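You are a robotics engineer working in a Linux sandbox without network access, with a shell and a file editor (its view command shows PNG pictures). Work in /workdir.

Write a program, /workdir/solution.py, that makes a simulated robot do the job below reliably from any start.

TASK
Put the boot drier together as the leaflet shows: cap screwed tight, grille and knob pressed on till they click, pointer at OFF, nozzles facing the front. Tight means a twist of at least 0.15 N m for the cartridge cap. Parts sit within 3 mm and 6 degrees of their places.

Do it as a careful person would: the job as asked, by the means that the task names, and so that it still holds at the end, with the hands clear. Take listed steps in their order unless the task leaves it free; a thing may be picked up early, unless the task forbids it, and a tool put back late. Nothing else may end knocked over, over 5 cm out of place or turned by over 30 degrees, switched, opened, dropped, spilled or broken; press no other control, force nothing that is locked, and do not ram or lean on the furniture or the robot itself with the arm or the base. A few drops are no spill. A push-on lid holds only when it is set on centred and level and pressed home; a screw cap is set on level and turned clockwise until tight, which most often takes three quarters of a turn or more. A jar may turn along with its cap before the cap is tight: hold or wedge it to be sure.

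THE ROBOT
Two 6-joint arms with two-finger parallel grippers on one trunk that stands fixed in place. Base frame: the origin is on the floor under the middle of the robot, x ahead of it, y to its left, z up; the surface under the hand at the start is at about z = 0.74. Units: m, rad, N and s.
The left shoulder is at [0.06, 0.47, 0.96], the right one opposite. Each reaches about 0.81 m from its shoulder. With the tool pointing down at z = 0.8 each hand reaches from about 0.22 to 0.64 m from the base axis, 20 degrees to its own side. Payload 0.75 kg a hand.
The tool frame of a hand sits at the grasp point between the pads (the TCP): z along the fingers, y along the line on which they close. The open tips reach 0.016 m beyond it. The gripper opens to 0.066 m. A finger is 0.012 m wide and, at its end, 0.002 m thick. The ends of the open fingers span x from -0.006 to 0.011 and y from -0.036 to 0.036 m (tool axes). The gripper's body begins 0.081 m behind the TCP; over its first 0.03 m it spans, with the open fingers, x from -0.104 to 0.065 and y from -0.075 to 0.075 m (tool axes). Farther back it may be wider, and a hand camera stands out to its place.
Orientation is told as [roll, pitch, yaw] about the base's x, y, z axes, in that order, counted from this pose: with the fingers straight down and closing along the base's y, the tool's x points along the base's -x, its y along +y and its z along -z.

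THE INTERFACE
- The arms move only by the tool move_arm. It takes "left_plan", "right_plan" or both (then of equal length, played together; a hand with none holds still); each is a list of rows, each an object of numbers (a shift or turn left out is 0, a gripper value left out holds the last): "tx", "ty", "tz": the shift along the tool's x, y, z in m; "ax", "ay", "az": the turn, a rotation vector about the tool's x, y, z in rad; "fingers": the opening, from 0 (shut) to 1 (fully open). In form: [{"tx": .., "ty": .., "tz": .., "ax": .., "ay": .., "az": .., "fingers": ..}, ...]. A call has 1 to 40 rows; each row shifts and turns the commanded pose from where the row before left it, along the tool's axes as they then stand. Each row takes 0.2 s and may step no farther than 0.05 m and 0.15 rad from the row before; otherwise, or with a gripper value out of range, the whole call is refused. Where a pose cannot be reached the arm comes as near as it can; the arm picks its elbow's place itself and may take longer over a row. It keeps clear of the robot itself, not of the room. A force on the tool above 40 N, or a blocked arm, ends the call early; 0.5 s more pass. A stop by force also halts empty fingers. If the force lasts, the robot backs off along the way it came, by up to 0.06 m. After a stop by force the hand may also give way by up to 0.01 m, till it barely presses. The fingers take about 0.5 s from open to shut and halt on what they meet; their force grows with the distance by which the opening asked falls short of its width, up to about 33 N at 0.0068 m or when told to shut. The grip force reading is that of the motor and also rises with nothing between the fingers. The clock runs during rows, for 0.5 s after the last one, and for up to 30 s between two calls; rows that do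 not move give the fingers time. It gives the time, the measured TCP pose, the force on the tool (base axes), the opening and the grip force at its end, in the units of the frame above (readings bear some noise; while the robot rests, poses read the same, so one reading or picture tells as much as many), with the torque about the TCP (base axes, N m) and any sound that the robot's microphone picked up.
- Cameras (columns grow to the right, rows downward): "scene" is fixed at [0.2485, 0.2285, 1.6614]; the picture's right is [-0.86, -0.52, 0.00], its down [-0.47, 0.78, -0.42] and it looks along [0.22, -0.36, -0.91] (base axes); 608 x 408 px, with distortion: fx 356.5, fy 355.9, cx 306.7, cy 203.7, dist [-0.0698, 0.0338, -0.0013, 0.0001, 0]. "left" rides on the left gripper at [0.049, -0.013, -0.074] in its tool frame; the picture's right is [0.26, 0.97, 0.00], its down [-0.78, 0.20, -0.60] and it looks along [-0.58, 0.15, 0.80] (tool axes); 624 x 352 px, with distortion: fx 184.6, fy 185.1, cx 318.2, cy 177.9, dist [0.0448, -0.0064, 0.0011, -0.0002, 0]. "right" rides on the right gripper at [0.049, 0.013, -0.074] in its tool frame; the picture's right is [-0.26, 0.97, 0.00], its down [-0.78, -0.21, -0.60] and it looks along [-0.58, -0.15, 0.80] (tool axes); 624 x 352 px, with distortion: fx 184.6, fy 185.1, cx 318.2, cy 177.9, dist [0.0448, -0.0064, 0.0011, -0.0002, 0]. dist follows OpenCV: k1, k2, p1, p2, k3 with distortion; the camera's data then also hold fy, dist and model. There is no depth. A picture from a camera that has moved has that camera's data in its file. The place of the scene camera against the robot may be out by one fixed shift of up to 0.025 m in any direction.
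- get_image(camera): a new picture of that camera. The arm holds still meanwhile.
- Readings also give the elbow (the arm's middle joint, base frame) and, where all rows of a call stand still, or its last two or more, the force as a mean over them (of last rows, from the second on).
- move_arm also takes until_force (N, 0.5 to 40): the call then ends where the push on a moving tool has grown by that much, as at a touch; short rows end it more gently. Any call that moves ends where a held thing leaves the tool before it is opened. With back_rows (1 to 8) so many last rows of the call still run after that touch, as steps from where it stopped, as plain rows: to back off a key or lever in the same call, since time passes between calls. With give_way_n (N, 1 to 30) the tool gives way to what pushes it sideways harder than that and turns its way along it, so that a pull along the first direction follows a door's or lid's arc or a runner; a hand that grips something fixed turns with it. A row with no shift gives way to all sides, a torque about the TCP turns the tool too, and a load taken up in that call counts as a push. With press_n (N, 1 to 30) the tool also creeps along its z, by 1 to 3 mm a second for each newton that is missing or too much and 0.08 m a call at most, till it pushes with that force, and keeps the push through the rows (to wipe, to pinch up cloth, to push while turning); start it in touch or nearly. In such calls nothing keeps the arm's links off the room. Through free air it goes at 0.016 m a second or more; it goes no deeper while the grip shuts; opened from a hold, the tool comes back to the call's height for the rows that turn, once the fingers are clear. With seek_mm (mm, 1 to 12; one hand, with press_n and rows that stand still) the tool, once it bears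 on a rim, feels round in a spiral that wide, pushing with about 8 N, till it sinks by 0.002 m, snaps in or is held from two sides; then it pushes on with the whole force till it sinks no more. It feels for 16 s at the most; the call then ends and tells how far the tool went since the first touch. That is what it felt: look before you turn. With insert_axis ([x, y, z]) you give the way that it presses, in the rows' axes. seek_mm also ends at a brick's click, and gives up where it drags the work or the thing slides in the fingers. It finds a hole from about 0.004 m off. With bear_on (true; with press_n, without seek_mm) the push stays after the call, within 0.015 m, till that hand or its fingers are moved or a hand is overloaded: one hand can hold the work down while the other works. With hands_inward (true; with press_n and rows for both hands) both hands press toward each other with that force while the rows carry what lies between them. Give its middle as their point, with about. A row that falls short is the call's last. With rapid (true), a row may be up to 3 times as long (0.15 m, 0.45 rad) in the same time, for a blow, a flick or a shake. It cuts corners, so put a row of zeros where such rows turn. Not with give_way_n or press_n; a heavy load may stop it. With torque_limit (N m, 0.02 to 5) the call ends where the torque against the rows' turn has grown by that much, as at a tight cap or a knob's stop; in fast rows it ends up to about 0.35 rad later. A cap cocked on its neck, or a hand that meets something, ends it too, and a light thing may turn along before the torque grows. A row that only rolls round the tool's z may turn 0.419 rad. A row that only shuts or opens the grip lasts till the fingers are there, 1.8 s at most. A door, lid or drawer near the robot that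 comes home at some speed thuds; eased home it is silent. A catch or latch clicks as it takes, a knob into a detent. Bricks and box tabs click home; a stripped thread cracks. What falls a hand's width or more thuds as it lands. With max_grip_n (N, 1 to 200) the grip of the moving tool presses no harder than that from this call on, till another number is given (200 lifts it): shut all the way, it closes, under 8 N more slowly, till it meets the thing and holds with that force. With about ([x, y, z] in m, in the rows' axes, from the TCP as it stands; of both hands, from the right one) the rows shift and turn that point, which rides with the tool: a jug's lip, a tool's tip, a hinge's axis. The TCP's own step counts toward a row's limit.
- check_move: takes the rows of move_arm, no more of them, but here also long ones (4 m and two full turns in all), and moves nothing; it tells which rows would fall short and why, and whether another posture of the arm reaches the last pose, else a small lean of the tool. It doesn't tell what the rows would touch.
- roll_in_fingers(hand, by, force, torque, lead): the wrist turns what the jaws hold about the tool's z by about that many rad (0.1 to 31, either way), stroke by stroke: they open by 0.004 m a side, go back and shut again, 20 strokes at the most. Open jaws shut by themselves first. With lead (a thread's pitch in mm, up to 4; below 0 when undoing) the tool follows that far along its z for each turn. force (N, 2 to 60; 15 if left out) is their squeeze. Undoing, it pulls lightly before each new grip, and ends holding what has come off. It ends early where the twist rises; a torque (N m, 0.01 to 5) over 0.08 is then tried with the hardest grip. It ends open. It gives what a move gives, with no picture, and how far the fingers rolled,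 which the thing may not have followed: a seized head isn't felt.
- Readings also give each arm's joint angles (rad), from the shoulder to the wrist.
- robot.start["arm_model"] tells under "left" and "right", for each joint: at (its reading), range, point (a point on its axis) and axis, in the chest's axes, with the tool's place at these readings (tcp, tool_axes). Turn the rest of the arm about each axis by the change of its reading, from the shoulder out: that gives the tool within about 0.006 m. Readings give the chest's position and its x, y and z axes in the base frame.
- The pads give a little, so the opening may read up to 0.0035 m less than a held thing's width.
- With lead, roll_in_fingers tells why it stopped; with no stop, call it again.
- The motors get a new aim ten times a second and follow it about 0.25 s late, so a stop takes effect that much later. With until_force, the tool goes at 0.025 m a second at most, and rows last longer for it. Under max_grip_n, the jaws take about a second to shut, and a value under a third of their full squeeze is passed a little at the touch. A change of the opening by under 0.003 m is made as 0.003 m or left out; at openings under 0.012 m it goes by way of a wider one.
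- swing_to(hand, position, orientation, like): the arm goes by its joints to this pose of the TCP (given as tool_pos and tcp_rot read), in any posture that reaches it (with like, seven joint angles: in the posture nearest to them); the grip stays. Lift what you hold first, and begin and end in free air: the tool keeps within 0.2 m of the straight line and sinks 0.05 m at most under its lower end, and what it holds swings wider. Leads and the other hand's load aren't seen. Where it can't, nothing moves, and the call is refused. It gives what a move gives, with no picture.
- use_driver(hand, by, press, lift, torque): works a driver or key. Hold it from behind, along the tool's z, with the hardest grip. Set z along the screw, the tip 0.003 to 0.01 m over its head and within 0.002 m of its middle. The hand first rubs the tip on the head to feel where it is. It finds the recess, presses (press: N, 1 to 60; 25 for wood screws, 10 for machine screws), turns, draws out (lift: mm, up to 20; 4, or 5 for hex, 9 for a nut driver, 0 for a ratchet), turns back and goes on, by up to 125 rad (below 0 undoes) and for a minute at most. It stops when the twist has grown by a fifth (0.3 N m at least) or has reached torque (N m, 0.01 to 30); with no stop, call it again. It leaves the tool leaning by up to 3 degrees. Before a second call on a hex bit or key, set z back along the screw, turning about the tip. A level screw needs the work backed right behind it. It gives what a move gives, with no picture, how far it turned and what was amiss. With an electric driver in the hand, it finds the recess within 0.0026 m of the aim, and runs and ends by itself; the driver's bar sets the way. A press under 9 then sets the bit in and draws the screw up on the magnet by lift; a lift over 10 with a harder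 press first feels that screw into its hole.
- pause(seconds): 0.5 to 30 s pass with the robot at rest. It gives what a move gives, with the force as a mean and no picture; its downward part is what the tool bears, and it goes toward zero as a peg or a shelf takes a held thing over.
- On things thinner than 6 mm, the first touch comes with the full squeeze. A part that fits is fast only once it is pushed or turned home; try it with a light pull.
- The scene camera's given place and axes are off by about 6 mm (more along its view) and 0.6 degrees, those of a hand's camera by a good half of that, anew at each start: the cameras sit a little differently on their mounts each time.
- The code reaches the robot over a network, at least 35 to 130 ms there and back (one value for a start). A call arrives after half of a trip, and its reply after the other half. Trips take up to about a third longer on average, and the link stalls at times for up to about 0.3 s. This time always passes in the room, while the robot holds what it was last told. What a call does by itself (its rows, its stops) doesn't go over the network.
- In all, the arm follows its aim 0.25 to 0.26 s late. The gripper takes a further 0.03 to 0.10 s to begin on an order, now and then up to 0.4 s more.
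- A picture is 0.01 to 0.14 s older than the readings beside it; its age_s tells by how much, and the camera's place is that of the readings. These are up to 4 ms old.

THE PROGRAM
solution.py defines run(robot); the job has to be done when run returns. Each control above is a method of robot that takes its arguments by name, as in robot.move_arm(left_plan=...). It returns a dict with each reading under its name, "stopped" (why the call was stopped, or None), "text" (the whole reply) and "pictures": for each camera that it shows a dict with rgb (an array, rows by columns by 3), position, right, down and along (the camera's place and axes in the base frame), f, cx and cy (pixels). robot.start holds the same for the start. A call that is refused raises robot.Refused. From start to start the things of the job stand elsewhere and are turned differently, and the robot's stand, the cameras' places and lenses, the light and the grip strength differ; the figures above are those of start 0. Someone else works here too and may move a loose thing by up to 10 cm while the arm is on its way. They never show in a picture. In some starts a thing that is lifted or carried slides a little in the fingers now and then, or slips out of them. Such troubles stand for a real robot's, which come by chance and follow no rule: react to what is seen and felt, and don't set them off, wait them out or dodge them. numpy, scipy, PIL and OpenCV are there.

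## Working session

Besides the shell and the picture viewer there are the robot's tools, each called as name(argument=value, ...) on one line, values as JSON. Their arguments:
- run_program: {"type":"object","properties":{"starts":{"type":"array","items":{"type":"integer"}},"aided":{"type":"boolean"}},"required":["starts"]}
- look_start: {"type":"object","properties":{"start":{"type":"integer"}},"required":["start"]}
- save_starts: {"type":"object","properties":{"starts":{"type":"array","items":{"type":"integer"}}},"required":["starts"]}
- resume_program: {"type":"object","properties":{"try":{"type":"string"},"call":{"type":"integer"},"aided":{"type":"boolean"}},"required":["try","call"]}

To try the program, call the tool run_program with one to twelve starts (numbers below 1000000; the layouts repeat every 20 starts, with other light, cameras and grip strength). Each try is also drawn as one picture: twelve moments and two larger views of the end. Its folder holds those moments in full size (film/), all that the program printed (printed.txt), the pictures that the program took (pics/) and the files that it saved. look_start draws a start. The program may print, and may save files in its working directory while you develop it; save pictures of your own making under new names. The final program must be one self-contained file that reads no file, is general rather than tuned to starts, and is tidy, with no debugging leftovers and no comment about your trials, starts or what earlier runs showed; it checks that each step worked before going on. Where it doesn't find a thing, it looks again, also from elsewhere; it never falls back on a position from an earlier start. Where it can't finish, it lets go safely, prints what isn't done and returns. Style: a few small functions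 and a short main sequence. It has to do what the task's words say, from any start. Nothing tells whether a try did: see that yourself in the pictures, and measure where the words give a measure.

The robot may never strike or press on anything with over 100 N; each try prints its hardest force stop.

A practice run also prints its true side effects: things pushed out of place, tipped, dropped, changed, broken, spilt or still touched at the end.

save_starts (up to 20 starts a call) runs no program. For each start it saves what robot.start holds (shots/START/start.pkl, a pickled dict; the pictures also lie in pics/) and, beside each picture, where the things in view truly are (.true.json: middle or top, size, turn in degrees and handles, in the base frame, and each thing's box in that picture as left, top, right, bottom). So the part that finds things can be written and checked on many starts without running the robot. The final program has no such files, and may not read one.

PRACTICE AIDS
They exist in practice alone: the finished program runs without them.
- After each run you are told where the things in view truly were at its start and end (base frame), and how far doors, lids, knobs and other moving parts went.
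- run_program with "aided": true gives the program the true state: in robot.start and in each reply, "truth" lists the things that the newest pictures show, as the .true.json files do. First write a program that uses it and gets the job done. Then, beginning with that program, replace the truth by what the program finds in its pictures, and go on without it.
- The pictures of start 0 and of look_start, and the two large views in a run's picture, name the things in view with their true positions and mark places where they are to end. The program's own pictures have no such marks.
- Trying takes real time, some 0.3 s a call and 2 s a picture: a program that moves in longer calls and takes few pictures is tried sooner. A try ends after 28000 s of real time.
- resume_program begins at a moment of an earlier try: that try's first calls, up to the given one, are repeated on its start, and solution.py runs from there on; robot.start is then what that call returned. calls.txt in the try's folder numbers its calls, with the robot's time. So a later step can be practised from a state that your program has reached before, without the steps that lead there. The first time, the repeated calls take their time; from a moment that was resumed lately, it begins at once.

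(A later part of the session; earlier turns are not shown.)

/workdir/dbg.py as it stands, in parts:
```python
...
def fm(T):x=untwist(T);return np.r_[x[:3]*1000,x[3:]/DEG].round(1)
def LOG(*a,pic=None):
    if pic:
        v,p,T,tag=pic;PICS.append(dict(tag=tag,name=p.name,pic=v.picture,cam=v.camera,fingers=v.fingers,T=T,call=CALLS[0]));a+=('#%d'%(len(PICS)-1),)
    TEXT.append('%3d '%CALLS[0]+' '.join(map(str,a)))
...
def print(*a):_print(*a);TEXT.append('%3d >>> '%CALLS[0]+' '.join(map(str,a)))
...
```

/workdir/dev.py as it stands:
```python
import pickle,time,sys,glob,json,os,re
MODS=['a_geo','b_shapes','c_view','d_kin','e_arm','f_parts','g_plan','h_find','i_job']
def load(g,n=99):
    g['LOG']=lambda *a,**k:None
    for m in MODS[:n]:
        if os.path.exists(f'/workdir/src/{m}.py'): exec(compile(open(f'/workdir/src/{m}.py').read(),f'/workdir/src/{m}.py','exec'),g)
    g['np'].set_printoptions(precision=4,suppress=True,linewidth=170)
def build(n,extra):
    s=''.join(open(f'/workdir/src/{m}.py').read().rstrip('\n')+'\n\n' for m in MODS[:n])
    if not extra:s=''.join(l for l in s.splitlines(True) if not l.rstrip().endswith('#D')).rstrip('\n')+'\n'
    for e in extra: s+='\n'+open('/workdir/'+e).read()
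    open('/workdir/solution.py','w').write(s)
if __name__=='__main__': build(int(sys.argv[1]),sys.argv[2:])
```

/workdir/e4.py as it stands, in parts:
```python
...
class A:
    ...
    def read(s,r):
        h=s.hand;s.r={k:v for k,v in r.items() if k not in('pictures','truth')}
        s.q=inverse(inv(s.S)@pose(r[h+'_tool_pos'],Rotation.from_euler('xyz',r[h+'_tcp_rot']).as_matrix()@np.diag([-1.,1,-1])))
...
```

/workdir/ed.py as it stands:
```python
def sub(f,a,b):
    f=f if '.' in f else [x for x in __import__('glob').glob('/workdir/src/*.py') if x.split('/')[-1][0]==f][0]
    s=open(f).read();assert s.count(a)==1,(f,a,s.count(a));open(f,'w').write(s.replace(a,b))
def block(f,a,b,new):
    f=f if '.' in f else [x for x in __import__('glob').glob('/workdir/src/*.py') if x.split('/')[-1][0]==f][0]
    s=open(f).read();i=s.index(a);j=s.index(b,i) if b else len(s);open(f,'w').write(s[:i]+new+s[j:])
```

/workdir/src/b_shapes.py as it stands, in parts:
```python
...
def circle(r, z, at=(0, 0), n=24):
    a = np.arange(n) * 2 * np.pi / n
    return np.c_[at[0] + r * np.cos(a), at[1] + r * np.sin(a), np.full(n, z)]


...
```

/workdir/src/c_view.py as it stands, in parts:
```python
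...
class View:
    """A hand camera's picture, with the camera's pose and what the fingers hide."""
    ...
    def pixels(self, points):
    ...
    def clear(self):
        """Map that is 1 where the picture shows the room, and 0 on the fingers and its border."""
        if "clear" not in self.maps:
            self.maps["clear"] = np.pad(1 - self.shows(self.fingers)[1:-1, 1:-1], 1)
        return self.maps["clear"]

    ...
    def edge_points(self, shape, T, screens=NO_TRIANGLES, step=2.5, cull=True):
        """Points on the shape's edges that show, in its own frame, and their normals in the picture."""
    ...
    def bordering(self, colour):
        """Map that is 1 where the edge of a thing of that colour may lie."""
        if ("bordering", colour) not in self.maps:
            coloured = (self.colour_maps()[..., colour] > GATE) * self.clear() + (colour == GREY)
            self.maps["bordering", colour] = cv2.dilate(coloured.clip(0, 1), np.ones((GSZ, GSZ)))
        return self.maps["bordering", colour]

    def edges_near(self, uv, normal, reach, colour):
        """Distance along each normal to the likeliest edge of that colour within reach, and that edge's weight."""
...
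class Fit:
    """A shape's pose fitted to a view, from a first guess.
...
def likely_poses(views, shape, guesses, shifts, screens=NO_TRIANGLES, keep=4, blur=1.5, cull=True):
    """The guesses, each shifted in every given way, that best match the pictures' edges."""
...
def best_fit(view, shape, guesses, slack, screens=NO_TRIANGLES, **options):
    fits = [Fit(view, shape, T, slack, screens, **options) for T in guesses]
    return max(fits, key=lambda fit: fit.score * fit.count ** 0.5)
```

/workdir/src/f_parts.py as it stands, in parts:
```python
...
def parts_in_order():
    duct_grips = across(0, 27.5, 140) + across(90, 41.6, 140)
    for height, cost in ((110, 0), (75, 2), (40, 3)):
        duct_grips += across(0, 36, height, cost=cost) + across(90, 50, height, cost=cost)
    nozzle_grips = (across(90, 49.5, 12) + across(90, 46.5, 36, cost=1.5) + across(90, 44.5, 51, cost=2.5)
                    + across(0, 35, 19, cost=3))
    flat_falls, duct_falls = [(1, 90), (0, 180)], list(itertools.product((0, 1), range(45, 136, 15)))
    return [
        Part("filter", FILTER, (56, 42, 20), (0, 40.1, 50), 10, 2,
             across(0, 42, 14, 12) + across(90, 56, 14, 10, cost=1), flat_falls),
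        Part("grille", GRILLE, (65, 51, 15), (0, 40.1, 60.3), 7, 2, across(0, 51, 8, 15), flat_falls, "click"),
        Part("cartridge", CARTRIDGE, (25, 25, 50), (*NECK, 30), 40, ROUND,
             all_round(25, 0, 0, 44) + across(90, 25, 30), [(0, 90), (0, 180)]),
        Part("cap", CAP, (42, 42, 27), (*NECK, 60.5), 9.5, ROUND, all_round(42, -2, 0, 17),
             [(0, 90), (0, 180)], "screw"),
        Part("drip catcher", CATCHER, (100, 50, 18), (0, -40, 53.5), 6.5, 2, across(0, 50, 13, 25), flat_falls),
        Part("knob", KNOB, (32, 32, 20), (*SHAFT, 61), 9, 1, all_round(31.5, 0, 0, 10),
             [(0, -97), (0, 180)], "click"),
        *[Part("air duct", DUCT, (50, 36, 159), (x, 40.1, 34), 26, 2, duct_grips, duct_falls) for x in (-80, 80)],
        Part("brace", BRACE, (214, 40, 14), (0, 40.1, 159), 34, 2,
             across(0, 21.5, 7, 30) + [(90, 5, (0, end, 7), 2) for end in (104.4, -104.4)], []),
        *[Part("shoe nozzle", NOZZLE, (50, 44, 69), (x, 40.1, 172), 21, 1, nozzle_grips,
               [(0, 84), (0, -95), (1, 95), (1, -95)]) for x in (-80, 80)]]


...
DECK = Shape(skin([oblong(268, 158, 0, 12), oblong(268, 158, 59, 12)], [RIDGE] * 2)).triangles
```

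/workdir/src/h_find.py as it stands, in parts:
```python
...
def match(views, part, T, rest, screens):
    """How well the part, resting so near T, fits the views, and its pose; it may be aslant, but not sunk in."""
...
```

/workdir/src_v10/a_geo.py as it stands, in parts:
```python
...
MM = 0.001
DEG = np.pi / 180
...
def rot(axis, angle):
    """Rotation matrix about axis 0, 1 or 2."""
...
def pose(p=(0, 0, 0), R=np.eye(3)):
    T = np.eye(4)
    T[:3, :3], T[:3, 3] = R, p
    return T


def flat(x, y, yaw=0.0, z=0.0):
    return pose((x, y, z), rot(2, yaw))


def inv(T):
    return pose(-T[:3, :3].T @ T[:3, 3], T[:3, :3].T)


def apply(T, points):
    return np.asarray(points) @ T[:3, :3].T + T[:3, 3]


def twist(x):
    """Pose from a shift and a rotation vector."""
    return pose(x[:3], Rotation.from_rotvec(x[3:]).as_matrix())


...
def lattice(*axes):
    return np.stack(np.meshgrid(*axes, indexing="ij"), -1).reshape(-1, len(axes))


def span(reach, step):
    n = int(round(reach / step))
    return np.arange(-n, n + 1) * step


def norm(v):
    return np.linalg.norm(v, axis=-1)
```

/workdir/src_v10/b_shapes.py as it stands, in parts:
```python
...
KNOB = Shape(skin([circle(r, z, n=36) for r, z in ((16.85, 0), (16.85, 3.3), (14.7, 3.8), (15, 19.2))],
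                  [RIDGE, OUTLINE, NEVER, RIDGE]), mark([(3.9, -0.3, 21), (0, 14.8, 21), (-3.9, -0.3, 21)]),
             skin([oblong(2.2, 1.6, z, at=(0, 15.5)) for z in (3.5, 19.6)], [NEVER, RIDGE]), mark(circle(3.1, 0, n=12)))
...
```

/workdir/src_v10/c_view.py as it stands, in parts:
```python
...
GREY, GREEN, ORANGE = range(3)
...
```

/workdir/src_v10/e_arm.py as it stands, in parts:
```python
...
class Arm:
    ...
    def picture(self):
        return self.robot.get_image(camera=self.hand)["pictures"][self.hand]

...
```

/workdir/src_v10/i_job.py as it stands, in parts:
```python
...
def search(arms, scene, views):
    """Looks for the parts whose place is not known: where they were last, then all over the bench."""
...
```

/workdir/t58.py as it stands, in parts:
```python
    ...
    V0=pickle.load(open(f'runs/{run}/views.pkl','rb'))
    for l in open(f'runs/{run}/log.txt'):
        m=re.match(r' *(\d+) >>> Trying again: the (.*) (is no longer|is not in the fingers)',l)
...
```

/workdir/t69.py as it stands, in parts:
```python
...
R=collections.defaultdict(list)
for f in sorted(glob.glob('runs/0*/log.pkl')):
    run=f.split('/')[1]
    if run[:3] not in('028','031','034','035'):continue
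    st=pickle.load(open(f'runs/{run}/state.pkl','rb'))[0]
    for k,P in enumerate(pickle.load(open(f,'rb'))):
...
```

```bash
cd /workdir && python3 - <<'EOF'
from ed import *
sub('c','> GATE) * self.clear() + (colour == GREY)','> -0.5) * self.clear() + (colour == GREY)')
sub('c','np.ones((GSZ, GSZ))','np.ones((5, 5))')
EOF
cat > t70.py <<'EOF'
from dev import *
load(globals(),9)
exec(open('dbg.py').read().split('def LOG')[0])
PARTS={p.name:p for p in parts_in_order()}
def cases(names,tag,runs=('025','028','031','033','034','035')):
  for f in sorted(glob.glob('runs/0*/log.pkl')):
    run=f.split('/')[1]
    if run[:3] not in runs:continue
    st=pickle.load(open(f'runs/{run}/state.pkl','rb'))[0];PP=pickle.load(open(f,'rb'))
    L=open(f'runs/{run}/log.txt').read().split('\n')
    for i,l in enumerate(L):
        m=re.match(r' *\d+ (\w[a-z ]*) (left|right) angle (\S+) w (\S+) h (\S+) aside (\S+) ahead (\S+) lean (\S+)',l)
        if m and 'on top' not in l:g=m;a=[s for s in st if s['hand']==m[2]][0]
        m=re.search(tag+r' ([\d.]+) (\d+) \[(.*?)\].*#(\d+)',l)
        if m and g[1] in names:
            P=PP[int(m[4])];x=np.array(m[3].split(),float)*np.r_[[MM]*3,[DEG]*3]
            pinch=flat(0,0,float(g[3])*DEG)@pose(np.array([g[6],g[7],g[5]],float)*MM)
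            T=P['T']@pinch@inv(twist(x))@inv(pinch) if tag=='held' else P['T']
            nxt=[x for x in L[i+1:i+12] if ' dip ' in x or ' seek ' in x]
            yield run[:3]+'/'+run[9:]+':'+m[4],View(P['pic'],P['cam'],P['fingers'],a['wood']),PARTS[g[1]],T,pinch,l,nxt
def two(view,shape,T,pinch):
    spin = 0.15 if shape is KNOB else 0.02
    fit = Fit(view, shape, T, [1.5 * MM, 2 * MM, MM, 0.015, 0.015, spin], pivot=pinch, reaches=(6, 4, 3, 2, 2))
    tipped = [T @ pinch @ pose(R=rot(1, angle)) @ inv(pinch) for angle in span(20 * DEG, 5 * DEG)]
    slides = lattice(span(12 * MM, 1.5 * MM), [0], span(12 * MM, 1.5 * MM)) @ (T @ pinch)[:3, :3].T
    slid = best_fit(view, shape, likely_poses([view], shape, tipped, slides), [4 * MM, MM, 4 * MM, 0.02, 0.1, spin],pivot=pinch)
    return fit,slid
if __name__=='__main__':
    X=[]
    for n,v,p,T,pinch,l,nxt in cases(['cartridge'],'after',('028','034','035')):
        sc=apply(T@inv(p.place),DECK);X.append(Fit(v,p.shape,T,[MM]*3+[.015,.015,1e-3],sc).score)
    print('cartridge after',(np.sort(X)*100).round())
    k=0
    for n,v,p,T,pinch,l,nxt in cases(['shoe nozzle'],'held'):
        f,s=two(v,p.shape,T,pinch);d=norm(f.pose[:3,3]-s.pose[:3,3])/MM;k+=1
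        if max(f.score,s.score)<.57 or d>1.5 and abs(s.score-f.score-.06)<.09:print(n,'%.2f %d  %.2f %d  d %.1f'%(f.score,f.count,s.score,s.count,d),fm(inv(T@pinch)@f.pose@pinch),fm(inv(T@pinch)@s.pose@pinch))
    print(k)
EOF
time python3 t70.py
```

```text
cartridge after [79. 81. 83. 86. 86. 87. 88. 88. 88. 89. 90. 90. 90. 91. 91. 91. 92. 92. 92. 93. 93. 93. 93. 94. 94. 94. 95. 95.]
025/121:96 0.42 409  0.43 409  d 0.0 [ 1.   0.5  0.4  0.2 -0.  -0.3] [ 1.   0.5  0.4  0.2 -0.  -0.3]
025/121:97 0.45 414  0.44 414  d 0.0 [ 0.3 -0.1  0.3  0.  -0.5 -0.3] [ 0.3 -0.1  0.3  0.  -0.5 -0.3]
025/122:80 0.42 427  0.43 397  d 3.8 [-0.1  0.   0.6  0.1 -0.3  0.4] [ 1.1  0.4 -3.1 -0.   1.5  0.3]
025/122:81 0.43 426  0.44 405  d 2.6 [ 0.1  0.1  1.   0.2 -0.7  0.2] [ 1.   0.  -1.6 -0.1  0.5 -0.3]
025/122:92 0.42 450  0.42 453  d 0.0 [ 0.3 -0.2 -0.3 -0.3  0.1 -0.5] [ 0.3 -0.1 -0.3 -0.2  0.1 -0.5]
025/122:93 0.44 450  0.44 453  d 0.0 [ 0.2 -0.1  0.3 -0.3 -0.4  0.2] [ 0.1 -0.1  0.3 -0.3 -0.4  0.3]
025/124:71 0.51 209  0.55 198  d 7.4 [-0.   0.  -0.   0.   0.3  0. ] [ 6.   0.  -1.6  0.4 -5.2  0.4]
025/124:83 0.48 472  0.49 472  d 0.0 [ 0.7  0.1 -0.1 -0.1 -0.2 -0.4] [ 0.7  0.1 -0.1 -0.1 -0.2 -0.4]
025/124:84 0.49 471  0.50 470  d 0.0 [ 0.2 -0.   0.  -0.1 -0.1 -0.2] [ 0.2 -0.   0.  -0.1 -0.1 -0.2]
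025/125:82 0.45 410  0.45 410  d 0.0 [ 1.1 -0.1 -0.1 -0.4 -0.1 -0.5] [ 1.1 -0.1 -0.1 -0.4 -0.1 -0.5]
025/125:83 0.47 410  0.47 411  d 0.0 [ 0.  -0.1  0.4 -0.2 -0.3  0.3] [ 0.  -0.1  0.4 -0.2 -0.4  0.3]
025/125:89 0.48 379  0.48 379  d 0.0 [ 0.8  0.2  0.1 -0.1 -0.2  0.2] [ 0.8  0.2  0.1 -0.  -0.2  0.2]
025/125:90 0.50 378  0.51 378  d 0.0 [ 0.2 -0.   0.2  0.2 -0.4 -0.4] [ 0.2 -0.   0.2  0.2 -0.4 -0.4]
025/126:86 0.51 233  0.50 234  d 0.0 [-0.4  0.1 -0.3  0.2  0.2 -0.4] [-0.4  0.1 -0.3  0.2  0.2 -0.4]
025/126:87 0.49 235  0.53 225  d 4.8 [ 0.1 -0.2 -0.5 -0.1  0.9 -0.4] [ 4.   0.2 -2.2  0.4 -1.5  0.3]
025/126:93 0.40 438  0.41 438  d 0.0 [-0.1  0.2 -0.2  0.2 -0.3  0.2] [-0.1  0.2 -0.2  0.2 -0.3  0.2]
025/126:94 0.41 438  0.41 438  d 0.0 [-0.  -0.   0.1  0.1 -0.  -0.2] [-0.  -0.   0.1  0.1 -0.  -0.1]
025/127:82 0.42 419  0.42 420  d 0.0 [ 0.7  0.3  0.2  0.1 -0.2  0.4] [ 0.7  0.3  0.2  0.1 -0.2  0.3]
025/127:83 0.43 419  0.43 420  d 0.0 [ 0.1  0.   0.1  0.2 -0.2 -0.2] [ 0.   0.   0.1  0.2 -0.2 -0.2]
025/127:95 0.54 299  0.54 299  d 0.0 [-0.1  0.1  0.4  0.1 -0.4 -0.4] [-0.1  0.1  0.4  0.1 -0.4 -0.5]
025/127:96 0.56 297  0.56 296  d 0.1 [ 0.2  0.7 -0.7  0.7 -0.1 -0. ] [ 0.2  0.8 -0.8  0.6 -0.1 -0.1]
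025/129:83 0.16 428  0.48 413  d 3.2 [ 0.5  0.1 -0.3  0.1 -0.4  0. ] [ 1.3 -0.1 -3.  -0.3 -4.4 -0.2]
025/129:84 0.51 413  0.51 413  d 0.0 [ 0.  -0.2  0.1 -0.1  0.1 -0.4] [ 0.  -0.2  0.1 -0.1  0.1 -0.4]
025/129:92 0.47 459  0.47 458  d 0.0 [ 0.8 -0.  -0.5  0.1  0.5  0. ] [ 0.8 -0.  -0.6  0.   0.5  0. ]
025/129:98 0.56 315  0.56 320  d 1.0 [-0.2  0.3  0.1  0.6  0.8  0.2] [ 0.4  0.6  0.5  1.  -0.4  0.3]
025/129:99 0.55 317  0.55 317  d 0.0 [ 0.  -0.  -0.   0.2  0.1  0.1] [ 0.  -0.  -0.   0.2  0.1  0.1]
025/130:76 0.54 220  0.54 220  d 0.1 [ 0.   0.  -0.1 -0.1  0.2 -0. ] [ 0.1  0.  -0.2 -0.1  0.3 -0. ]
025/130:77 0.53 219  0.54 219  d 0.2 [ 0.1  0.2 -0.5  0.   0.8 -0.2] [ 0.2  0.2 -0.6  0.   1.1 -0.1]
025/130:83 0.62 130  0.68 198  d 2.1 [-1.2 -0.5 -0.6 -0.1  0.9  0.1] [-0.8 -0.6 -0.6 -0.3 -1.8  0. ]
025/130:84 0.61 126  0.72 196  d 2.4 [ 0.2 -0.5 -1.   0.4  0.2 -0.2] [ 0.8 -0.7 -1.6  0.1 -2.5 -0.3]
025/134:83 0.50 386  0.49 386  d 0.0 [ 0.5 -0.1 -0.3 -0.5  0.2 -0.2] [ 0.5 -0.1 -0.3 -0.5  0.2 -0.2]
025/134:84 0.49 388  0.49 388  d 0.1 [ 0.2 -0.1  0.2 -0.  -0.2  0.2] [ 0.2 -0.1  0.1  0.  -0.2  0.2]
025/134:90 0.53 442  0.52 442  d 0.0 [-1.  -0.1 -0.1  0.4  0.3 -0.3] [-1.  -0.1 -0.1  0.5  0.3 -0.3]
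025/134:96 0.40 467  0.37 442  d 3.0 [-0.   0.1  0.2 -0.2 -0.5  0.4] [ 1.  -0.2 -2.7 -0.8  1.2 -0.2]
025/134:97 0.41 467  0.38 442  d 3.2 [-0.2 -0.   0.4 -0.1 -0.1  0.1] [ 0.9  0.4 -2.6 -0.2  1.6 -0.1]
028/140:92 0.55 356  0.55 356  d 0.0 [ 1.9 -0.1  0.6  0.2 -0.5  0.1] [ 1.9 -0.1  0.6  0.2 -0.6  0. ]
028/140:93 0.55 359  0.55 359  d 0.0 [-0.1 -0.1  0.   0.  -0.   0.1] [-0.1 -0.1  0.1  0.  -0.1  0. ]
028/140:99 0.39 431  0.52 443  d 1.7 [-1.5  0.2 -1.1  0.1  1.7 -0.3] [-2.   0.1  0.6  0.2 -0.1  0. ]
028/140:105 0.48 381  0.48 380  d 0.1 [ 1.1  0.1 -0.  -0.4 -0.1  0.6] [ 1.2  0.1 -0.1 -0.5  0.   0.7]
028/140:106 0.50 379  0.49 379  d 0.0 [-0.   0.1 -0.1  0.1  0.1  0.1] [-0.   0.1 -0.2  0.1  0.1  0.1]
028/142:78 0.19 449  0.48 396  d 7.2 [-1.6 -1.3  1.3  0.3  1.1  0.3] [ 0.  -0.2 -5.7 -0.3  0.6  0.3]
028/142:79 0.46 399  0.43 383  d 2.8 [ 0.4  0.3  0.9  0.5 -0.9  0.4] [ 1.3  0.7 -1.7  0.3  0.1  0.2]
028/142:85 0.56 213  0.56 212  d 0.1 [-0.1  0.  -0.1 -0.3  0.7 -0.2] [-0.   0.  -0.2 -0.2  1.  -0.2]
028/142:86 0.48 213  0.53 214  d 0.7 [-0.2  0.1 -0.3 -0.4  1.  -0.7] [ 0.   0.1 -1.  -0.1  2.2 -0.5]
028/143:76 0.54 199  0.57 200  d 0.4 [ 0.6  0.3 -0.1  0.2 -1.3 -0.5] [ 0.5  0.3  0.4  0.4 -1.8 -0.4]
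028/143:77 0.57 200  0.56 201  d 0.1 [-0.  -0.   0.3  0.2 -0.2  0. ] [-0.   0.   0.4  0.2 -0.3  0. ]
028/143:83 0.49 388  0.50 388  d 0.0 [ 0.2  0.1  0.6 -0.1 -0.2  0.2] [ 0.2  0.1  0.7 -0.2 -0.3  0.2]
028/143:84 0.52 384  0.52 382  d 0.0 [ 0.1 -0.2  0.1 -0.4 -0.4  0.2] [ 0.1 -0.2  0.1 -0.4 -0.4  0.3]
028/146:83 0.51 200  0.52 199  d 0.1 [-0.4  0.1 -0.  -0.1  0.2 -0.4] [-0.5  0.1 -0.1 -0.2  0.4 -0.7]
028/146:90 0.43 419  0.43 419  d 0.0 [-0.3  0.3  0.   0.2  0.2  0.1] [-0.3  0.3  0.   0.3  0.2  0.1]
028/146:91 0.46 421  0.45 421  d 0.0 [ 0.2 -0.   0.2  0.1 -0.4 -0.2] [ 0.2 -0.   0.1  0.1 -0.3 -0.2]
028/147:83 0.40 434  0.42 385  d 7.1 [-0.1  0.3 -0.1  0.3  0.   0.7] [ 1.1  0.3 -7.3 -0.2  6.8 -0.2]
028/147:84 0.40 437  0.40 437  d 0.1 [ 0.2 -0.1  0.4  0.1 -0.6 -0.2] [ 0.1 -0.   0.5  0.1 -0.7 -0.3]
028/147:96 0.49 320  0.49 320  d 0.1 [-0.9 -0.   1.1 -0.4  0.8 -0.3] [-0.9 -0.   1.  -0.3  0.8 -0.3]
028/147:97 0.51 325  0.50 325  d 0.1 [-0.1  0.2  0.4  0.3 -0.  -0. ] [-0.1  0.2  0.5  0.5 -0.1  0. ]
028/155:78 0.45 461  0.45 460  d 0.0 [ 1.1  0.  -0.2  0.1  0.   0.3] [ 1.1  0.  -0.2  0.1  0.   0.3]
028/155:79 0.45 458  0.45 458  d 0.0 [ 0.1 -0.  -0.1  0.1 -0.  -0.2] [ 0.1 -0.  -0.1  0.1 -0.  -0.2]
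028/155:85 0.50 161  0.32 394  d 16.6 [-0.6 -0.2 -1.2  0.  -0.4 -0.2] [  5.4  -0.   11.9   0.2 -17.2  -0.3]
028/155:91 0.57 313  0.56 314  d 0.1 [-0.1 -0.1  0.8  0.2 -0.  -0.1] [-0.1  0.   0.8  0.3 -0.  -0.1]
028/158:77 0.37 472  0.38 469  d 0.1 [ 0.3 -0.2 -0.5 -0.2  0.2 -0.7] [ 0.4 -0.2 -0.6 -0.2  0.3 -0.7]
028/158:78 0.38 473  0.38 479  d 0.0 [ 0.2 -0.3  0.2 -0.3 -0.4  0. ] [ 0.2 -0.3  0.2 -0.3 -0.5  0.1]
031/162:85 0.35 522  0.35 452  d 7.0 [-0.2 -0.4 -0.4 -0.4  1.2 -0.7] [  3.2  -0.3  -0.3  -0.2 -15.8  -0.1]
031/162:86 0.39 526  0.39 526  d 0.1 [ 0.3  0.2  0.5  0.1 -0.7  0.1] [ 0.3  0.2  0.5  0.1 -0.7  0. ]
031/162:93 0.55 200  0.54 199  d 0.2 [-0.2  0.1 -0.4 -0.2  1.3 -0.9] [-0.2  0.1 -0.6 -0.   1.6 -0.6]
031/163:76 0.51 157  0.52 184  d 3.1 [-0.  -0.  -0.1  0.  -0.  -0.4] [-0.1  0.5 -3.1  0.2  3.2 -0. ]
031/163:77 0.53 155  0.53 185  d 3.4 [ 0.3 -0.1 -0.1 -0.1 -0.4 -0. ] [ 0.   0.1 -3.3 -0.4  3.3 -0.3]
031/163:83 0.49 397  0.49 397  d 0.0 [ 0.2  0.  -0.2 -0.3  0.1 -0.2] [ 0.3  0.  -0.2 -0.3  0.1 -0.1]
031/163:84 0.48 399  0.48 399  d 0.0 [ 0.1 -0.2  0.1 -0.2 -0.1 -0. ] [ 0.1 -0.2  0.1 -0.2 -0.1 -0. ]
031/164:83 0.49 213  0.57 201  d 7.6 [-0.4 -0.4 -0.1 -0.6  1.1 -0.9] [ 5.9 -0.3 -3.3  0.3 -1.5  0.3]
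031/164:89 0.56 217  0.56 233  d 0.9 [ 1.6  0.3 -0.   0.2 -0.6  0.1] [ 2.  -0.   0.1 -1.1  4.3 -0.3]
031/164:95 0.43 458  0.43 458  d 0.0 [ 0.1  0.2 -0.3 -0.   0.  -0.1] [ 0.1  0.2 -0.3 -0.   0.  -0. ]
031/164:96 0.43 458  0.43 458  d 0.0 [ 0.  -0.  -0.  -0.  -0.1 -0.2] [ 0.  -0.  -0.  -0.  -0.1 -0.2]
031/165:70 0.32 435  0.48 426  d 2.0 [ 0.1 -0.1 -0.4 -0.1  0.9 -0.1] [ 0.6 -0.2 -2.2 -0.1 -0.6 -0.1]
031/165:71 0.48 421  0.48 421  d 0.0 [ 0.1 -0.1 -0.1 -0.1 -0.1 -0. ] [ 0.1 -0.1 -0.1 -0.1 -0.1 -0. ]
031/165:79 0.41 459  0.41 456  d 0.1 [ 1.   0.3 -0.1  0.3  0.4  0.2] [ 1.   0.2 -0.2  0.3  0.5  0.2]
031/165:80 0.39 465  0.45 378  d 4.5 [ 0.3  0.   0.3  0.  -0.5 -0.1] [ 2.4  0.5 -4.  -0.1  3.7  0.1]
031/167:87 0.42 467  0.42 468  d 0.0 [ 0.1  0.2 -0.2 -0.2  0.4  0.2] [ 0.2  0.2 -0.2 -0.2  0.4  0.2]
031/167:88 0.43 464  0.43 464  d 0.0 [ 0.2 -0.  -0.2 -0.2  0.1 -0.2] [ 0.2 -0.  -0.3 -0.2  0.1 -0.2]
031/168:83 0.50 228  0.54 223  d 0.7 [ 1.3  0.6 -0.2  0.6 -2.3 -0.3] [ 1.5  0.3 -0.8  0.5 -1.5 -0.3]
031/168:84 0.52 232  0.55 230  d 3.3 [-0.2  0.6  0.8  0.5 -0.9 -0.1] [-2.5  0.1  0.2  0.2  3.8 -0.3]
031/169:72 0.47 420  0.47 420  d 0.0 [ 0.4 -0.2  0.1 -0.1 -0.  -0.5] [ 0.4 -0.2  0.1 -0.1 -0.  -0.5]
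031/169:73 0.47 420  0.47 420  d 0.0 [-0.  -0.   0.2 -0.1 -0.1  0.1] [-0.  -0.   0.2 -0.1 -0.2  0.1]
031/169:79 0.54 349  0.54 349  d 0.0 [ 1.2  0.1 -0.   0.1 -0.   0.1] [ 1.2  0.1 -0.   0.1 -0.   0.1]
031/169:85 0.59 265  0.61 265  d 1.6 [-0.7  0.2  0.1  0.5  1.1 -0.1] [ 0.4 -0.  -0.4  0.1 -0.6 -0.2]
031/179:89 0.51 358  0.51 359  d 0.0 [ 0.7  0.1  0.4 -0.3 -0.1  0.4] [ 0.7  0.1  0.4 -0.2 -0.2  0.3]
031/179:90 0.53 358  0.53 359  d 0.1 [-0.   0.   0.3  0.1 -0.3 -0.2] [-0.   0.   0.4  0.1 -0.4 -0.2]
031/179:96 0.49 442  0.49 442  d 0.0 [ 1.   0.1 -0.2  0.1  0.3  0.1] [ 1.   0.1 -0.2  0.1  0.3  0. ]
031/179:97 0.50 441  0.50 440  d 0.1 [ 0.1 -0.  -0.2  0.4  0.7 -0.3] [ 0.1 -0.  -0.3  0.4  1.  -0.2]
031/181:11 0.56 391  0.56 390  d 0.0 [-0.5  0.3  0.9  0.2  0.   0.4] [-0.5  0.3  1.   0.2  0.   0.4]
031/181:90 0.35 359  0.52 352  d 1.0 [ 2.2  0.5 -0.   0.2 -2.6  0. ] [ 1.9  0.4  0.7  0.2  0.  -0.3]
031/181:91 0.55 350  0.54 350  d 0.0 [ 0.4 -0.1 -0.3 -0.   0.  -0.3] [ 0.4 -0.1 -0.3 -0.   0.  -0.3]
033/190:111 0.55 192  0.55 180  d 5.7 [ 1.8  0.7  0.4 -0.3 -0.7  0.8] [ 4.3  0.2 -5.5 -0.1 10.7  0.7]
033/190:112 0.55 195  0.57 206  d 5.7 [-0.   0.1  0.2  0.1 -0.2  0. ] [-4.6 -0.4  2.  -0.6  3.5 -0.5]
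033/190:113 0.35 193  0.57 203  d 4.4 [-1.4 -0.3 -0.6  0.1 -0.3 -0.1] [-3.3  0.5  3.5  0.9 -6.3  1. ]
033/190:119 0.53 99  0.66 190  d 2.3 [-0.1 -0.4 -0.9  0.3 -0.2  0.3] [ 0.4 -0.6 -0.4  0.2 -3.   0.2]
033/191:107 0.44 429  0.45 429  d 0.0 [-0.3 -0.3  0.2 -0.3  0.1 -0.4] [-0.3 -0.3  0.2 -0.3  0.1 -0.4]
033/191:108 0.47 431  0.50 391  d 5.4 [ 0.2  0.1  0.2 -0.1 -0.3  0.4] [ 2.6 -0.5 -5.   0.3  4.1  0.2]
033/191:114 0.36 408  0.49 389  d 2.7 [ 0.1  0.   0.4 -0.   0.7  0.5] [ 1.5  0.1 -1.7 -0.1 -1.   0.4]
033/191:115 0.50 392  0.50 392  d 0.0 [ 0.   0.1 -0.1  0.2 -0.  -0.1] [ 0.   0.1 -0.1  0.2 -0.  -0.1]
033/192:94 0.32 436  0.51 428  d 1.7 [-0.4  0.1 -1.9  0.2  0.5  0. ] [-0.3  0.  -3.6 -0.4 -0.6 -0.1]
033/192:95 0.51 429  0.50 422  d 1.3 [-0.1  0.   0.6  0.1 -0.2 -0. ] [-0.8  0.3 -0.2  0.6  1.   0.2]
033/192:101 0.37 353  0.51 341  d 1.6 [ 0.3  0.2 -0.8  0.4 -1.2  0.5] [ 1.   0.1 -2.   0.2 -3.7  0.1]
033/192:102 0.48 345  0.55 345  d 1.1 [-0.9  0.  -0.1  0.2  0.8 -0.3] [-0.2  0.1  0.5  0.4 -0.5 -0.3]
033/196:101 0.33 520  0.32 518  d 0.3 [ 0.3 -0.1  0.1 -0.3 -0.2 -0.2] [ 0.4 -0.1 -0.1  0.5 -0.1  0.4]
033/196:102 0.34 522  0.42 493  d 2.5 [ 0.  -0.   0.5 -0.1 -0.4  0.1] [ 0.9 -0.4 -2.  -0.5  1.2 -0. ]
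033/196:108 0.51 372  0.51 372  d 0.0 [ 1.2 -0.2  0.1 -0.3 -0.1 -0.1] [ 1.2 -0.2  0.  -0.3 -0.1 -0.1]
033/196:109 0.52 373  0.52 373  d 0.0 [ 0.1  0.  -0.   0.  -0.1  0.2] [ 0.1  0.  -0.   0.  -0.1  0.3]
033/197:89 0.55 396  0.55 396  d 0.0 [ 2.1  0.1  0.3 -0.2  0.2  0.5] [ 2.1  0.1  0.3 -0.2  0.2  0.5]
033/197:96 0.37 125  0.41 145  d 4.0 [ 0.9 -0.   1.6 -0.4 -0.2 -0.4] [ 0.6  0.8 -1.9 -0.7  4.4 -0.2]
033/197:97 0.41 116  0.47 146  d 1.6 [ 0.3 -0.1 -0.4 -0.6 -0.1 -0.1] [-0.7 -0.  -0.4 -1.   1.7 -0. ]
034/200:89 0.36 372  0.54 360  d 2.4 [ 0.4 -0.  -0.4 -0.  -0.  -0.2] [ 1.7 -0.1 -2.  -0.1 -2.7 -0. ]
034/200:90 0.56 364  0.56 363  d 0.0 [-0.1 -0.1 -0.1 -0.1  0.3 -0.3] [-0.1 -0.1 -0.1 -0.1  0.3 -0.3]
034/200:96 0.55 411  0.55 412  d 0.0 [-0.6  0.   0.6 -0.  -0.2  0.1] [-0.6  0.   0.6 -0.1 -0.2  0.1]
034/200:102 0.51 376  0.51 376  d 0.0 [-0.1  0.2 -0.2 -0.1  0.1  0.5] [-0.1  0.1 -0.2 -0.1  0.1  0.4]
034/200:103 0.52 376  0.53 375  d 0.0 [ 0.1  0.  -0.   0.1 -0.  -0.2] [ 0.1  0.   0.   0.1 -0.  -0.2]
034/201:84 0.47 211  0.50 212  d 0.2 [-0.4 -0.1 -2.4 -0.4  1.4 -0.3] [-0.3  0.  -2.6 -0.3  2.4 -0.3]
034/201:85 0.51 212  0.53 212  d 0.1 [ 0.3 -0.  -0.3 -0.4  0.7  0.1] [ 0.3 -0.  -0.4 -0.3  1.1  0.1]
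034/201:91 0.47 410  0.46 410  d 0.0 [ 0.5  0.4 -0.3  0.1  0.2 -0.7] [ 0.6  0.4 -0.3  0.1  0.2 -0.7]
034/201:92 0.48 409  0.49 409  d 0.0 [ 0.2 -0.1  0.1  0.1 -0.4 -0.3] [ 0.2 -0.1  0.2  0.1 -0.4 -0.3]
034/202:100 0.44 416  0.45 410  d 0.4 [ 0.1  0.1  0.4 -0.3 -0.1  0.5] [ 0.3  0.1  0.1 -0.4  0.1  0.6]
034/202:101 0.45 418  0.44 399  d 2.0 [ 0.  -0.5  0.6 -0.4 -0.5 -0.3] [ 0.7 -0.4 -1.3 -0.6  0.5 -0.3]
034/202:107 0.56 209  0.57 209  d 0.2 [-0.9  0.1 -0.4  0.   0.4 -0.6] [-0.9  0.1 -0.6  0.1  0.7 -0.6]
034/202:108 0.53 209  0.55 209  d 0.3 [ 0.2  0.1 -0.4 -0.   0.5 -0.3] [ 0.3  0.1 -0.7  0.   0.9 -0.4]
034/203:77 0.54 200  0.57 200  d 0.7 [-0.5  0.2 -0.2  0.3  0.5 -0.2] [-0.4  0.1 -0.9 -0.   1.2 -0.1]
034/203:84 0.49 378  0.50 378  d 0.0 [ 1.4 -0.1  0.  -0.3 -0.1 -0.1] [ 1.4 -0.1 -0.  -0.3 -0.1 -0.1]
034/203:85 0.46 378  0.51 378  d 0.9 [-0.6  0.1 -0.2 -0.1  0.7  0.4] [ 0.1 -0.2  0.  -0.3 -0.1 -0. ]
034/204:86 0.49 386  0.49 386  d 0.0 [-0.1  0.2 -0.2  0.1  0.1  0.2] [-0.1  0.2 -0.2  0.1  0.1  0.2]
034/204:87 0.48 387  0.48 387  d 0.0 [ 0.2 -0.  -0.1 -0.1 -0.  -0. ] [ 0.2 -0.  -0.1 -0.1 -0.  -0. ]
034/205:81 0.49 404  0.48 404  d 0.0 [ 0.6 -0.3  0.2  0.  -0.1 -0.4] [ 0.6 -0.3  0.2  0.  -0.1 -0.4]
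034/205:82 0.49 403  0.49 403  d 0.0 [ 0.2  0.1  0.3 -0.1 -0.3  0.3] [ 0.2  0.1  0.3 -0.1 -0.3  0.2]
034/205:88 0.46 410  0.47 387  d 3.8 [ 2.1  0.2  0.3  0.3 -0.7  0.4] [ 4.1  0.5 -3.4 -0.1  4.2  0.2]
034/205:89 0.45 411  0.47 388  d 3.8 [ 0.1  0.   0.2  0.2 -0.2 -0.4] [ 2.1  0.4 -3.5  0.   4.7 -0.3]
034/206:82 0.52 231  0.53 231  d 0.1 [-0.3 -0.2  0.3 -0.1  0.3 -0.8] [-0.3 -0.1  0.3  0.1  0.3 -0.7]
034/206:83 0.52 212  0.53 215  d 0.1 [ 0.4  0.3 -0.2  0.5 -0.1  0.4] [ 0.4  0.2 -0.2  0.5 -0.1  0.5]
034/206:89 0.44 413  0.44 413  d 0.0 [0.  0.3 0.1 0.3 0.  0.3] [0.  0.3 0.1 0.4 0.  0.3]
034/206:90 0.44 416  0.44 418  d 0.0 [ 0.1 -0.   0.1  0.1 -0.2 -0.2] [ 0.1 -0.   0.1  0.1 -0.2 -0.2]
034/207:80 0.33 465  0.41 383  d 4.8 [ 1.2  0.3  0.1  0.2 -0.1  0.5] [ 3.2 -0.8 -4.5  0.3  4.2  0.2]
034/207:81 0.35 468  0.42 379  d 4.9 [ 0.1 -0.   0.2  0.2 -0.3 -0.3] [ 2.2  0.7 -4.5 -0.2  3.8 -0.5]
034/207:94 0.56 293  0.56 294  d 0.2 [ 0.1  0.4  0.3 -0.1 -0.2 -0.1] [ 0.1  0.3  0.4 -0.3 -0.2 -0.1]
034/208:77 0.56 193  0.56 192  d 0.0 [ 0.3  0.1 -0.4  0.2  0.1 -0.3] [ 0.3  0.1 -0.4  0.3  0.1 -0.3]
034/208:85 0.44 454  0.45 428  d 3.4 [ 0.5  0.2 -0.2  0.4 -0.4  0.1] [ 1.6  0.3 -3.5  0.1  1.3  0.1]
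034/208:86 0.44 453  0.45 429  d 3.4 [-0.1 -0.1  0.5 -0.1 -0.2 -0. ] [ 1.   0.2 -2.8 -0.2  1.6  0.1]
034/209:81 0.44 460  0.45 458  d 0.2 [ 0.6  0.1 -0.3 -0.6  0.1  0.3] [ 0.6 -0.1 -0.4 -0.7  0.2  0. ]
034/209:82 0.43 458  0.43 458  d 0.0 [ 0.3 -0.3 -0.1 -0.2 -0.2  0.2] [ 0.3 -0.3 -0.2 -0.2 -0.2  0.2]
034/209:94 0.56 267  0.56 263  d 0.1 [-0.7  0.   0.2 -0.3  1.2 -0.1] [-0.7 -0.   0.2 -0.3  1.3 -0.1]
034/209:95 0.54 271  0.55 269  d 0.3 [-0.1 -0.2 -0.1 -0.3  0.2 -0.1] [ 0.1 -0.3 -0.3 -0.4 -0.  -0.1]
035/210:84 0.33 135  0.54 162  d 3.4 [-0.2 -1.  -0.7  0.3 -0.5 -0.7] [-1.   0.5 -3.6  0.2  0.  -0.1]
035/211:88 0.48 463  0.48 463  d 0.0 [ 0.3 -0.2 -0.4 -0.   0.2 -0.7] [ 0.3 -0.2 -0.5 -0.1  0.2 -0.7]
035/211:89 0.46 464  0.46 465  d 0.0 [ 0.3 -0.   0.  -0.  -0.3  0.3] [ 0.2 -0.   0.  -0.  -0.3  0.3]
035/211:95 0.51 156  0.55 174  d 10.3 [-1.2  0.1 -0.3  0.1 -0.3 -0.6] [ -2.5   0.8 -10.1  -0.5   9.7  -0.8]
035/211:96 0.51 157  0.56 176  d 7.5 [-0.8 -0.4 -1.4 -0.3 -0.4  1.5] [-1.5 -0.1 -8.7 -1.   6.7  1.3]
035/212:78 0.47 423  0.47 423  d 0.1 [-0.4 -0.   0.8 -0.2 -0.4 -0.3] [-0.4 -0.   0.8 -0.2 -0.5 -0.4]
035/212:79 0.47 422  0.44 407  d 1.8 [-0.1  0.2  0.5  0.1 -0.2 -0.1] [ 0.5 -0.  -1.3  0.3  0.6 -0. ]
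035/212:85 0.43 418  0.46 393  d 3.6 [0.6 0.2 0.  0.2 0.1 0.3] [ 2.5  0.6 -3.5 -0.   5.   0.2]
035/212:86 0.45 417  0.45 417  d 0.0 [ 0.1 -0.  -0.   0.1 -0.1 -0.5] [ 0.1 -0.   0.   0.1 -0.1 -0.5]
035/213:72 0.28 412  0.39 436  d 2.3 [ 1.9  0.2 -1.8  0.1  0.7 -0.5] [1.1 0.4 0.4 0.3 0.1 0.1]
035/213:73 0.41 432  0.42 437  d 0.0 [ 0.2 -0.1  0.2 -0.  -0.4 -0.5] [ 0.1 -0.1  0.3 -0.  -0.5 -0.5]
035/213:80 0.35 361  0.47 397  d 1.6 [ 0.   0.2 -0.1 -0.3 -1.7 -0.1] [ 0.6 -0.  -1.2 -0.3 -4.  -0.1]
035/213:81 0.49 399  0.49 399  d 0.0 [ 0.1 -0.2  0.2 -0.2 -0.3 -0.1] [ 0.1 -0.2  0.2 -0.2 -0.3 -0.1]
035/214:83 0.47 405  0.47 405  d 0.0 [ 0.2 -0.1 -0.1  0.1  0.2 -0.2] [ 0.2 -0.1 -0.1  0.1  0.2 -0.2]
035/214:84 0.49 404  0.49 404  d 0.0 [ 0.1  0.   0.1 -0.1 -0.1  0.2] [ 0.1  0.   0.1 -0.1 -0.1  0.2]
035/214:91 0.61 140  0.66 114  d 21.1 [-0.8  0.4  0.3  0.4  1.3  0.1] [ 10.7   0.6  -9.5  -0.3 -10.8  -0. ]
035/215:75 0.37 468  0.46 386  d 4.4 [ 1.4  0.2  0.3  0.2 -0.5  0.2] [ 3.5  0.5 -3.9 -0.   3.5  0. ]
035/215:76 0.32 410  0.41 461  d 3.3 [ 0.1 -0.1 -0.2  0.2  0.1 -0.8] [ 2.8  0.7  0.1  0.7 -2.   0.1]
035/216:78 0.38 459  0.39 440  d 2.0 [-0.2 -0.1  0.2 -0.3 -0.2  0. ] [ 0.5  0.1 -1.7 -0.3  1.  -0. ]
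035/216:79 0.39 458  0.42 433  d 3.2 [-0.  -0.   0.6  0.  -0.5  0. ] [ 1.1  0.4 -2.5 -0.1  1.4  0. ]
035/216:85 0.49 380  0.49 381  d 0.3 [ 1.5 -0.2  0.4 -0.3 -0.3 -0.3] [ 1.7 -0.2  0.1 -0.3 -0.2 -0.2]
035/216:86 0.52 383  0.52 383  d 0.0 [ 0.3 -0.  -0.1 -0.1 -0.2  0.5] [ 0.3 -0.  -0.1 -0.1 -0.2  0.5]
035/217:76 0.53 386  0.55 385  d 0.1 [ 1.3  0.  -0.1 -0.1  0.2  0.6] [ 1.4  0.  -0.3 -0.1  0.4  0.7]
035/217:77 0.55 385  0.57 385  d 0.1 [ 0.2 -0.1 -0.3  0.1  0.4 -0. ] [ 0.2 -0.1 -0.4  0.1  0.6  0. ]
035/217:84 0.48 381  0.48 381  d 0.0 [ 1.   0.2  0.   0.4 -0.1  0.5] [ 1.   0.2  0.   0.4 -0.1  0.5]
035/217:85 0.49 382  0.49 382  d 0.0 [ 0.   0.1 -0.   0.1 -0.1 -0.2] [ 0.   0.1 -0.   0.2 -0.1 -0.2]
035/218:88 0.42 436  0.43 436  d 0.0 [ 0.6 -0.1  0.2 -0.4  0.2 -0.8] [ 0.6 -0.1  0.2 -0.4  0.2 -0.8]
035/218:89 0.42 436  0.42 436  d 0.0 [-0.1 -0.  -0.  -0.   0.  -0.2] [-0.1 -0.   0.  -0.  -0.  -0.1]
035/218:113 0.57 194  0.57 194  d 0.0 [ 0.5 -0.  -0.2 -0.2 -0.3  0. ] [ 0.5 -0.  -0.1 -0.2 -0.3  0. ]
035/218:114 0.56 196  0.56 196  d 0.1 [ 0.1  0.2 -0.1  0.5  0.7  0.2] [ 0.1  0.1 -0.2  0.4  0.8  0.2]
035/219:77 0.42 426  0.42 425  d 0.0 [ 2.   0.2  0.1 -0.1 -0.3 -0.1] [ 2.   0.2  0.1 -0.1 -0.3 -0.1]
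035/219:78 0.43 426  0.43 426  d 0.0 [ 0.1 -0.  -0.   0.2 -0.1 -0.5] [ 0.1 -0.  -0.   0.2 -0.1 -0.5]
035/219:84 0.49 140  0.49 161  d 9.1 [ 0.1  0.3 -0.5 -0.5 -0.1  0. ] [-1.2  0.5 -9.3 -0.3  8.3  0.1]
035/219:85 0.52 137  0.61 172  d 1.9 [ 0.4  0.3 -0.2 -0.1 -0.2  0. ] [-0.5 -0.1 -1.4 -0.4  2.  -0.2]
222
real	1m8.314s
user	1m1.356s
sys	0m2.083s
```

```bash
cd /workdir && cat > t71.py <<'EOF'
from t70 import *
want=sys.argv[1:];out=[]
for n,v,p,T,pinch,l,nxt in cases(['shoe nozzle'],'held',{w[:3] for w in want}):
    if n in want:
        f,s=two(v,p.shape,T,pinch);T=f.pose
        im=np.asarray(v.picture['rgb']).astype(float);im=(255*(im/255)**.55).astype(np.uint8)
        im=cv2.resize(im,None,fx=3,fy=3,interpolation=cv2.INTER_CUBIC)
        pts,nm=v.edge_points(p.shape,T);uv=v.pixels(apply(T,pts));d,w=v.edges_near(uv,nm,2,p.shape.colour)
        for u,dd,ww in zip(uv*3+1,d,w): cv2.circle(im,tuple(map(int,np.rint(u))),1,(0,255,0) if ww>.3 and abs(dd)<.7 else (255,255,255),-1)
        c=np.clip((uv.max(0)+uv.min(0))*1.5,[310,280],[1872-310,1056-280]).astype(int)
        im=im[c[1]-280:c[1]+280,c[0]-310:c[0]+310].copy();cv2.putText(im,n,(4,16),0,0.5,(255,255,0));out.append(im)
cv2.imwrite('v/a.png',np.vstack([np.hstack(out[i:i+2]) for i in range(0,len(out),2)])[...,::-1])
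EOF
python3 t71.py 035/215:75 035/218:88 034/207:80 035/219:84
```

```text
(no output)
```

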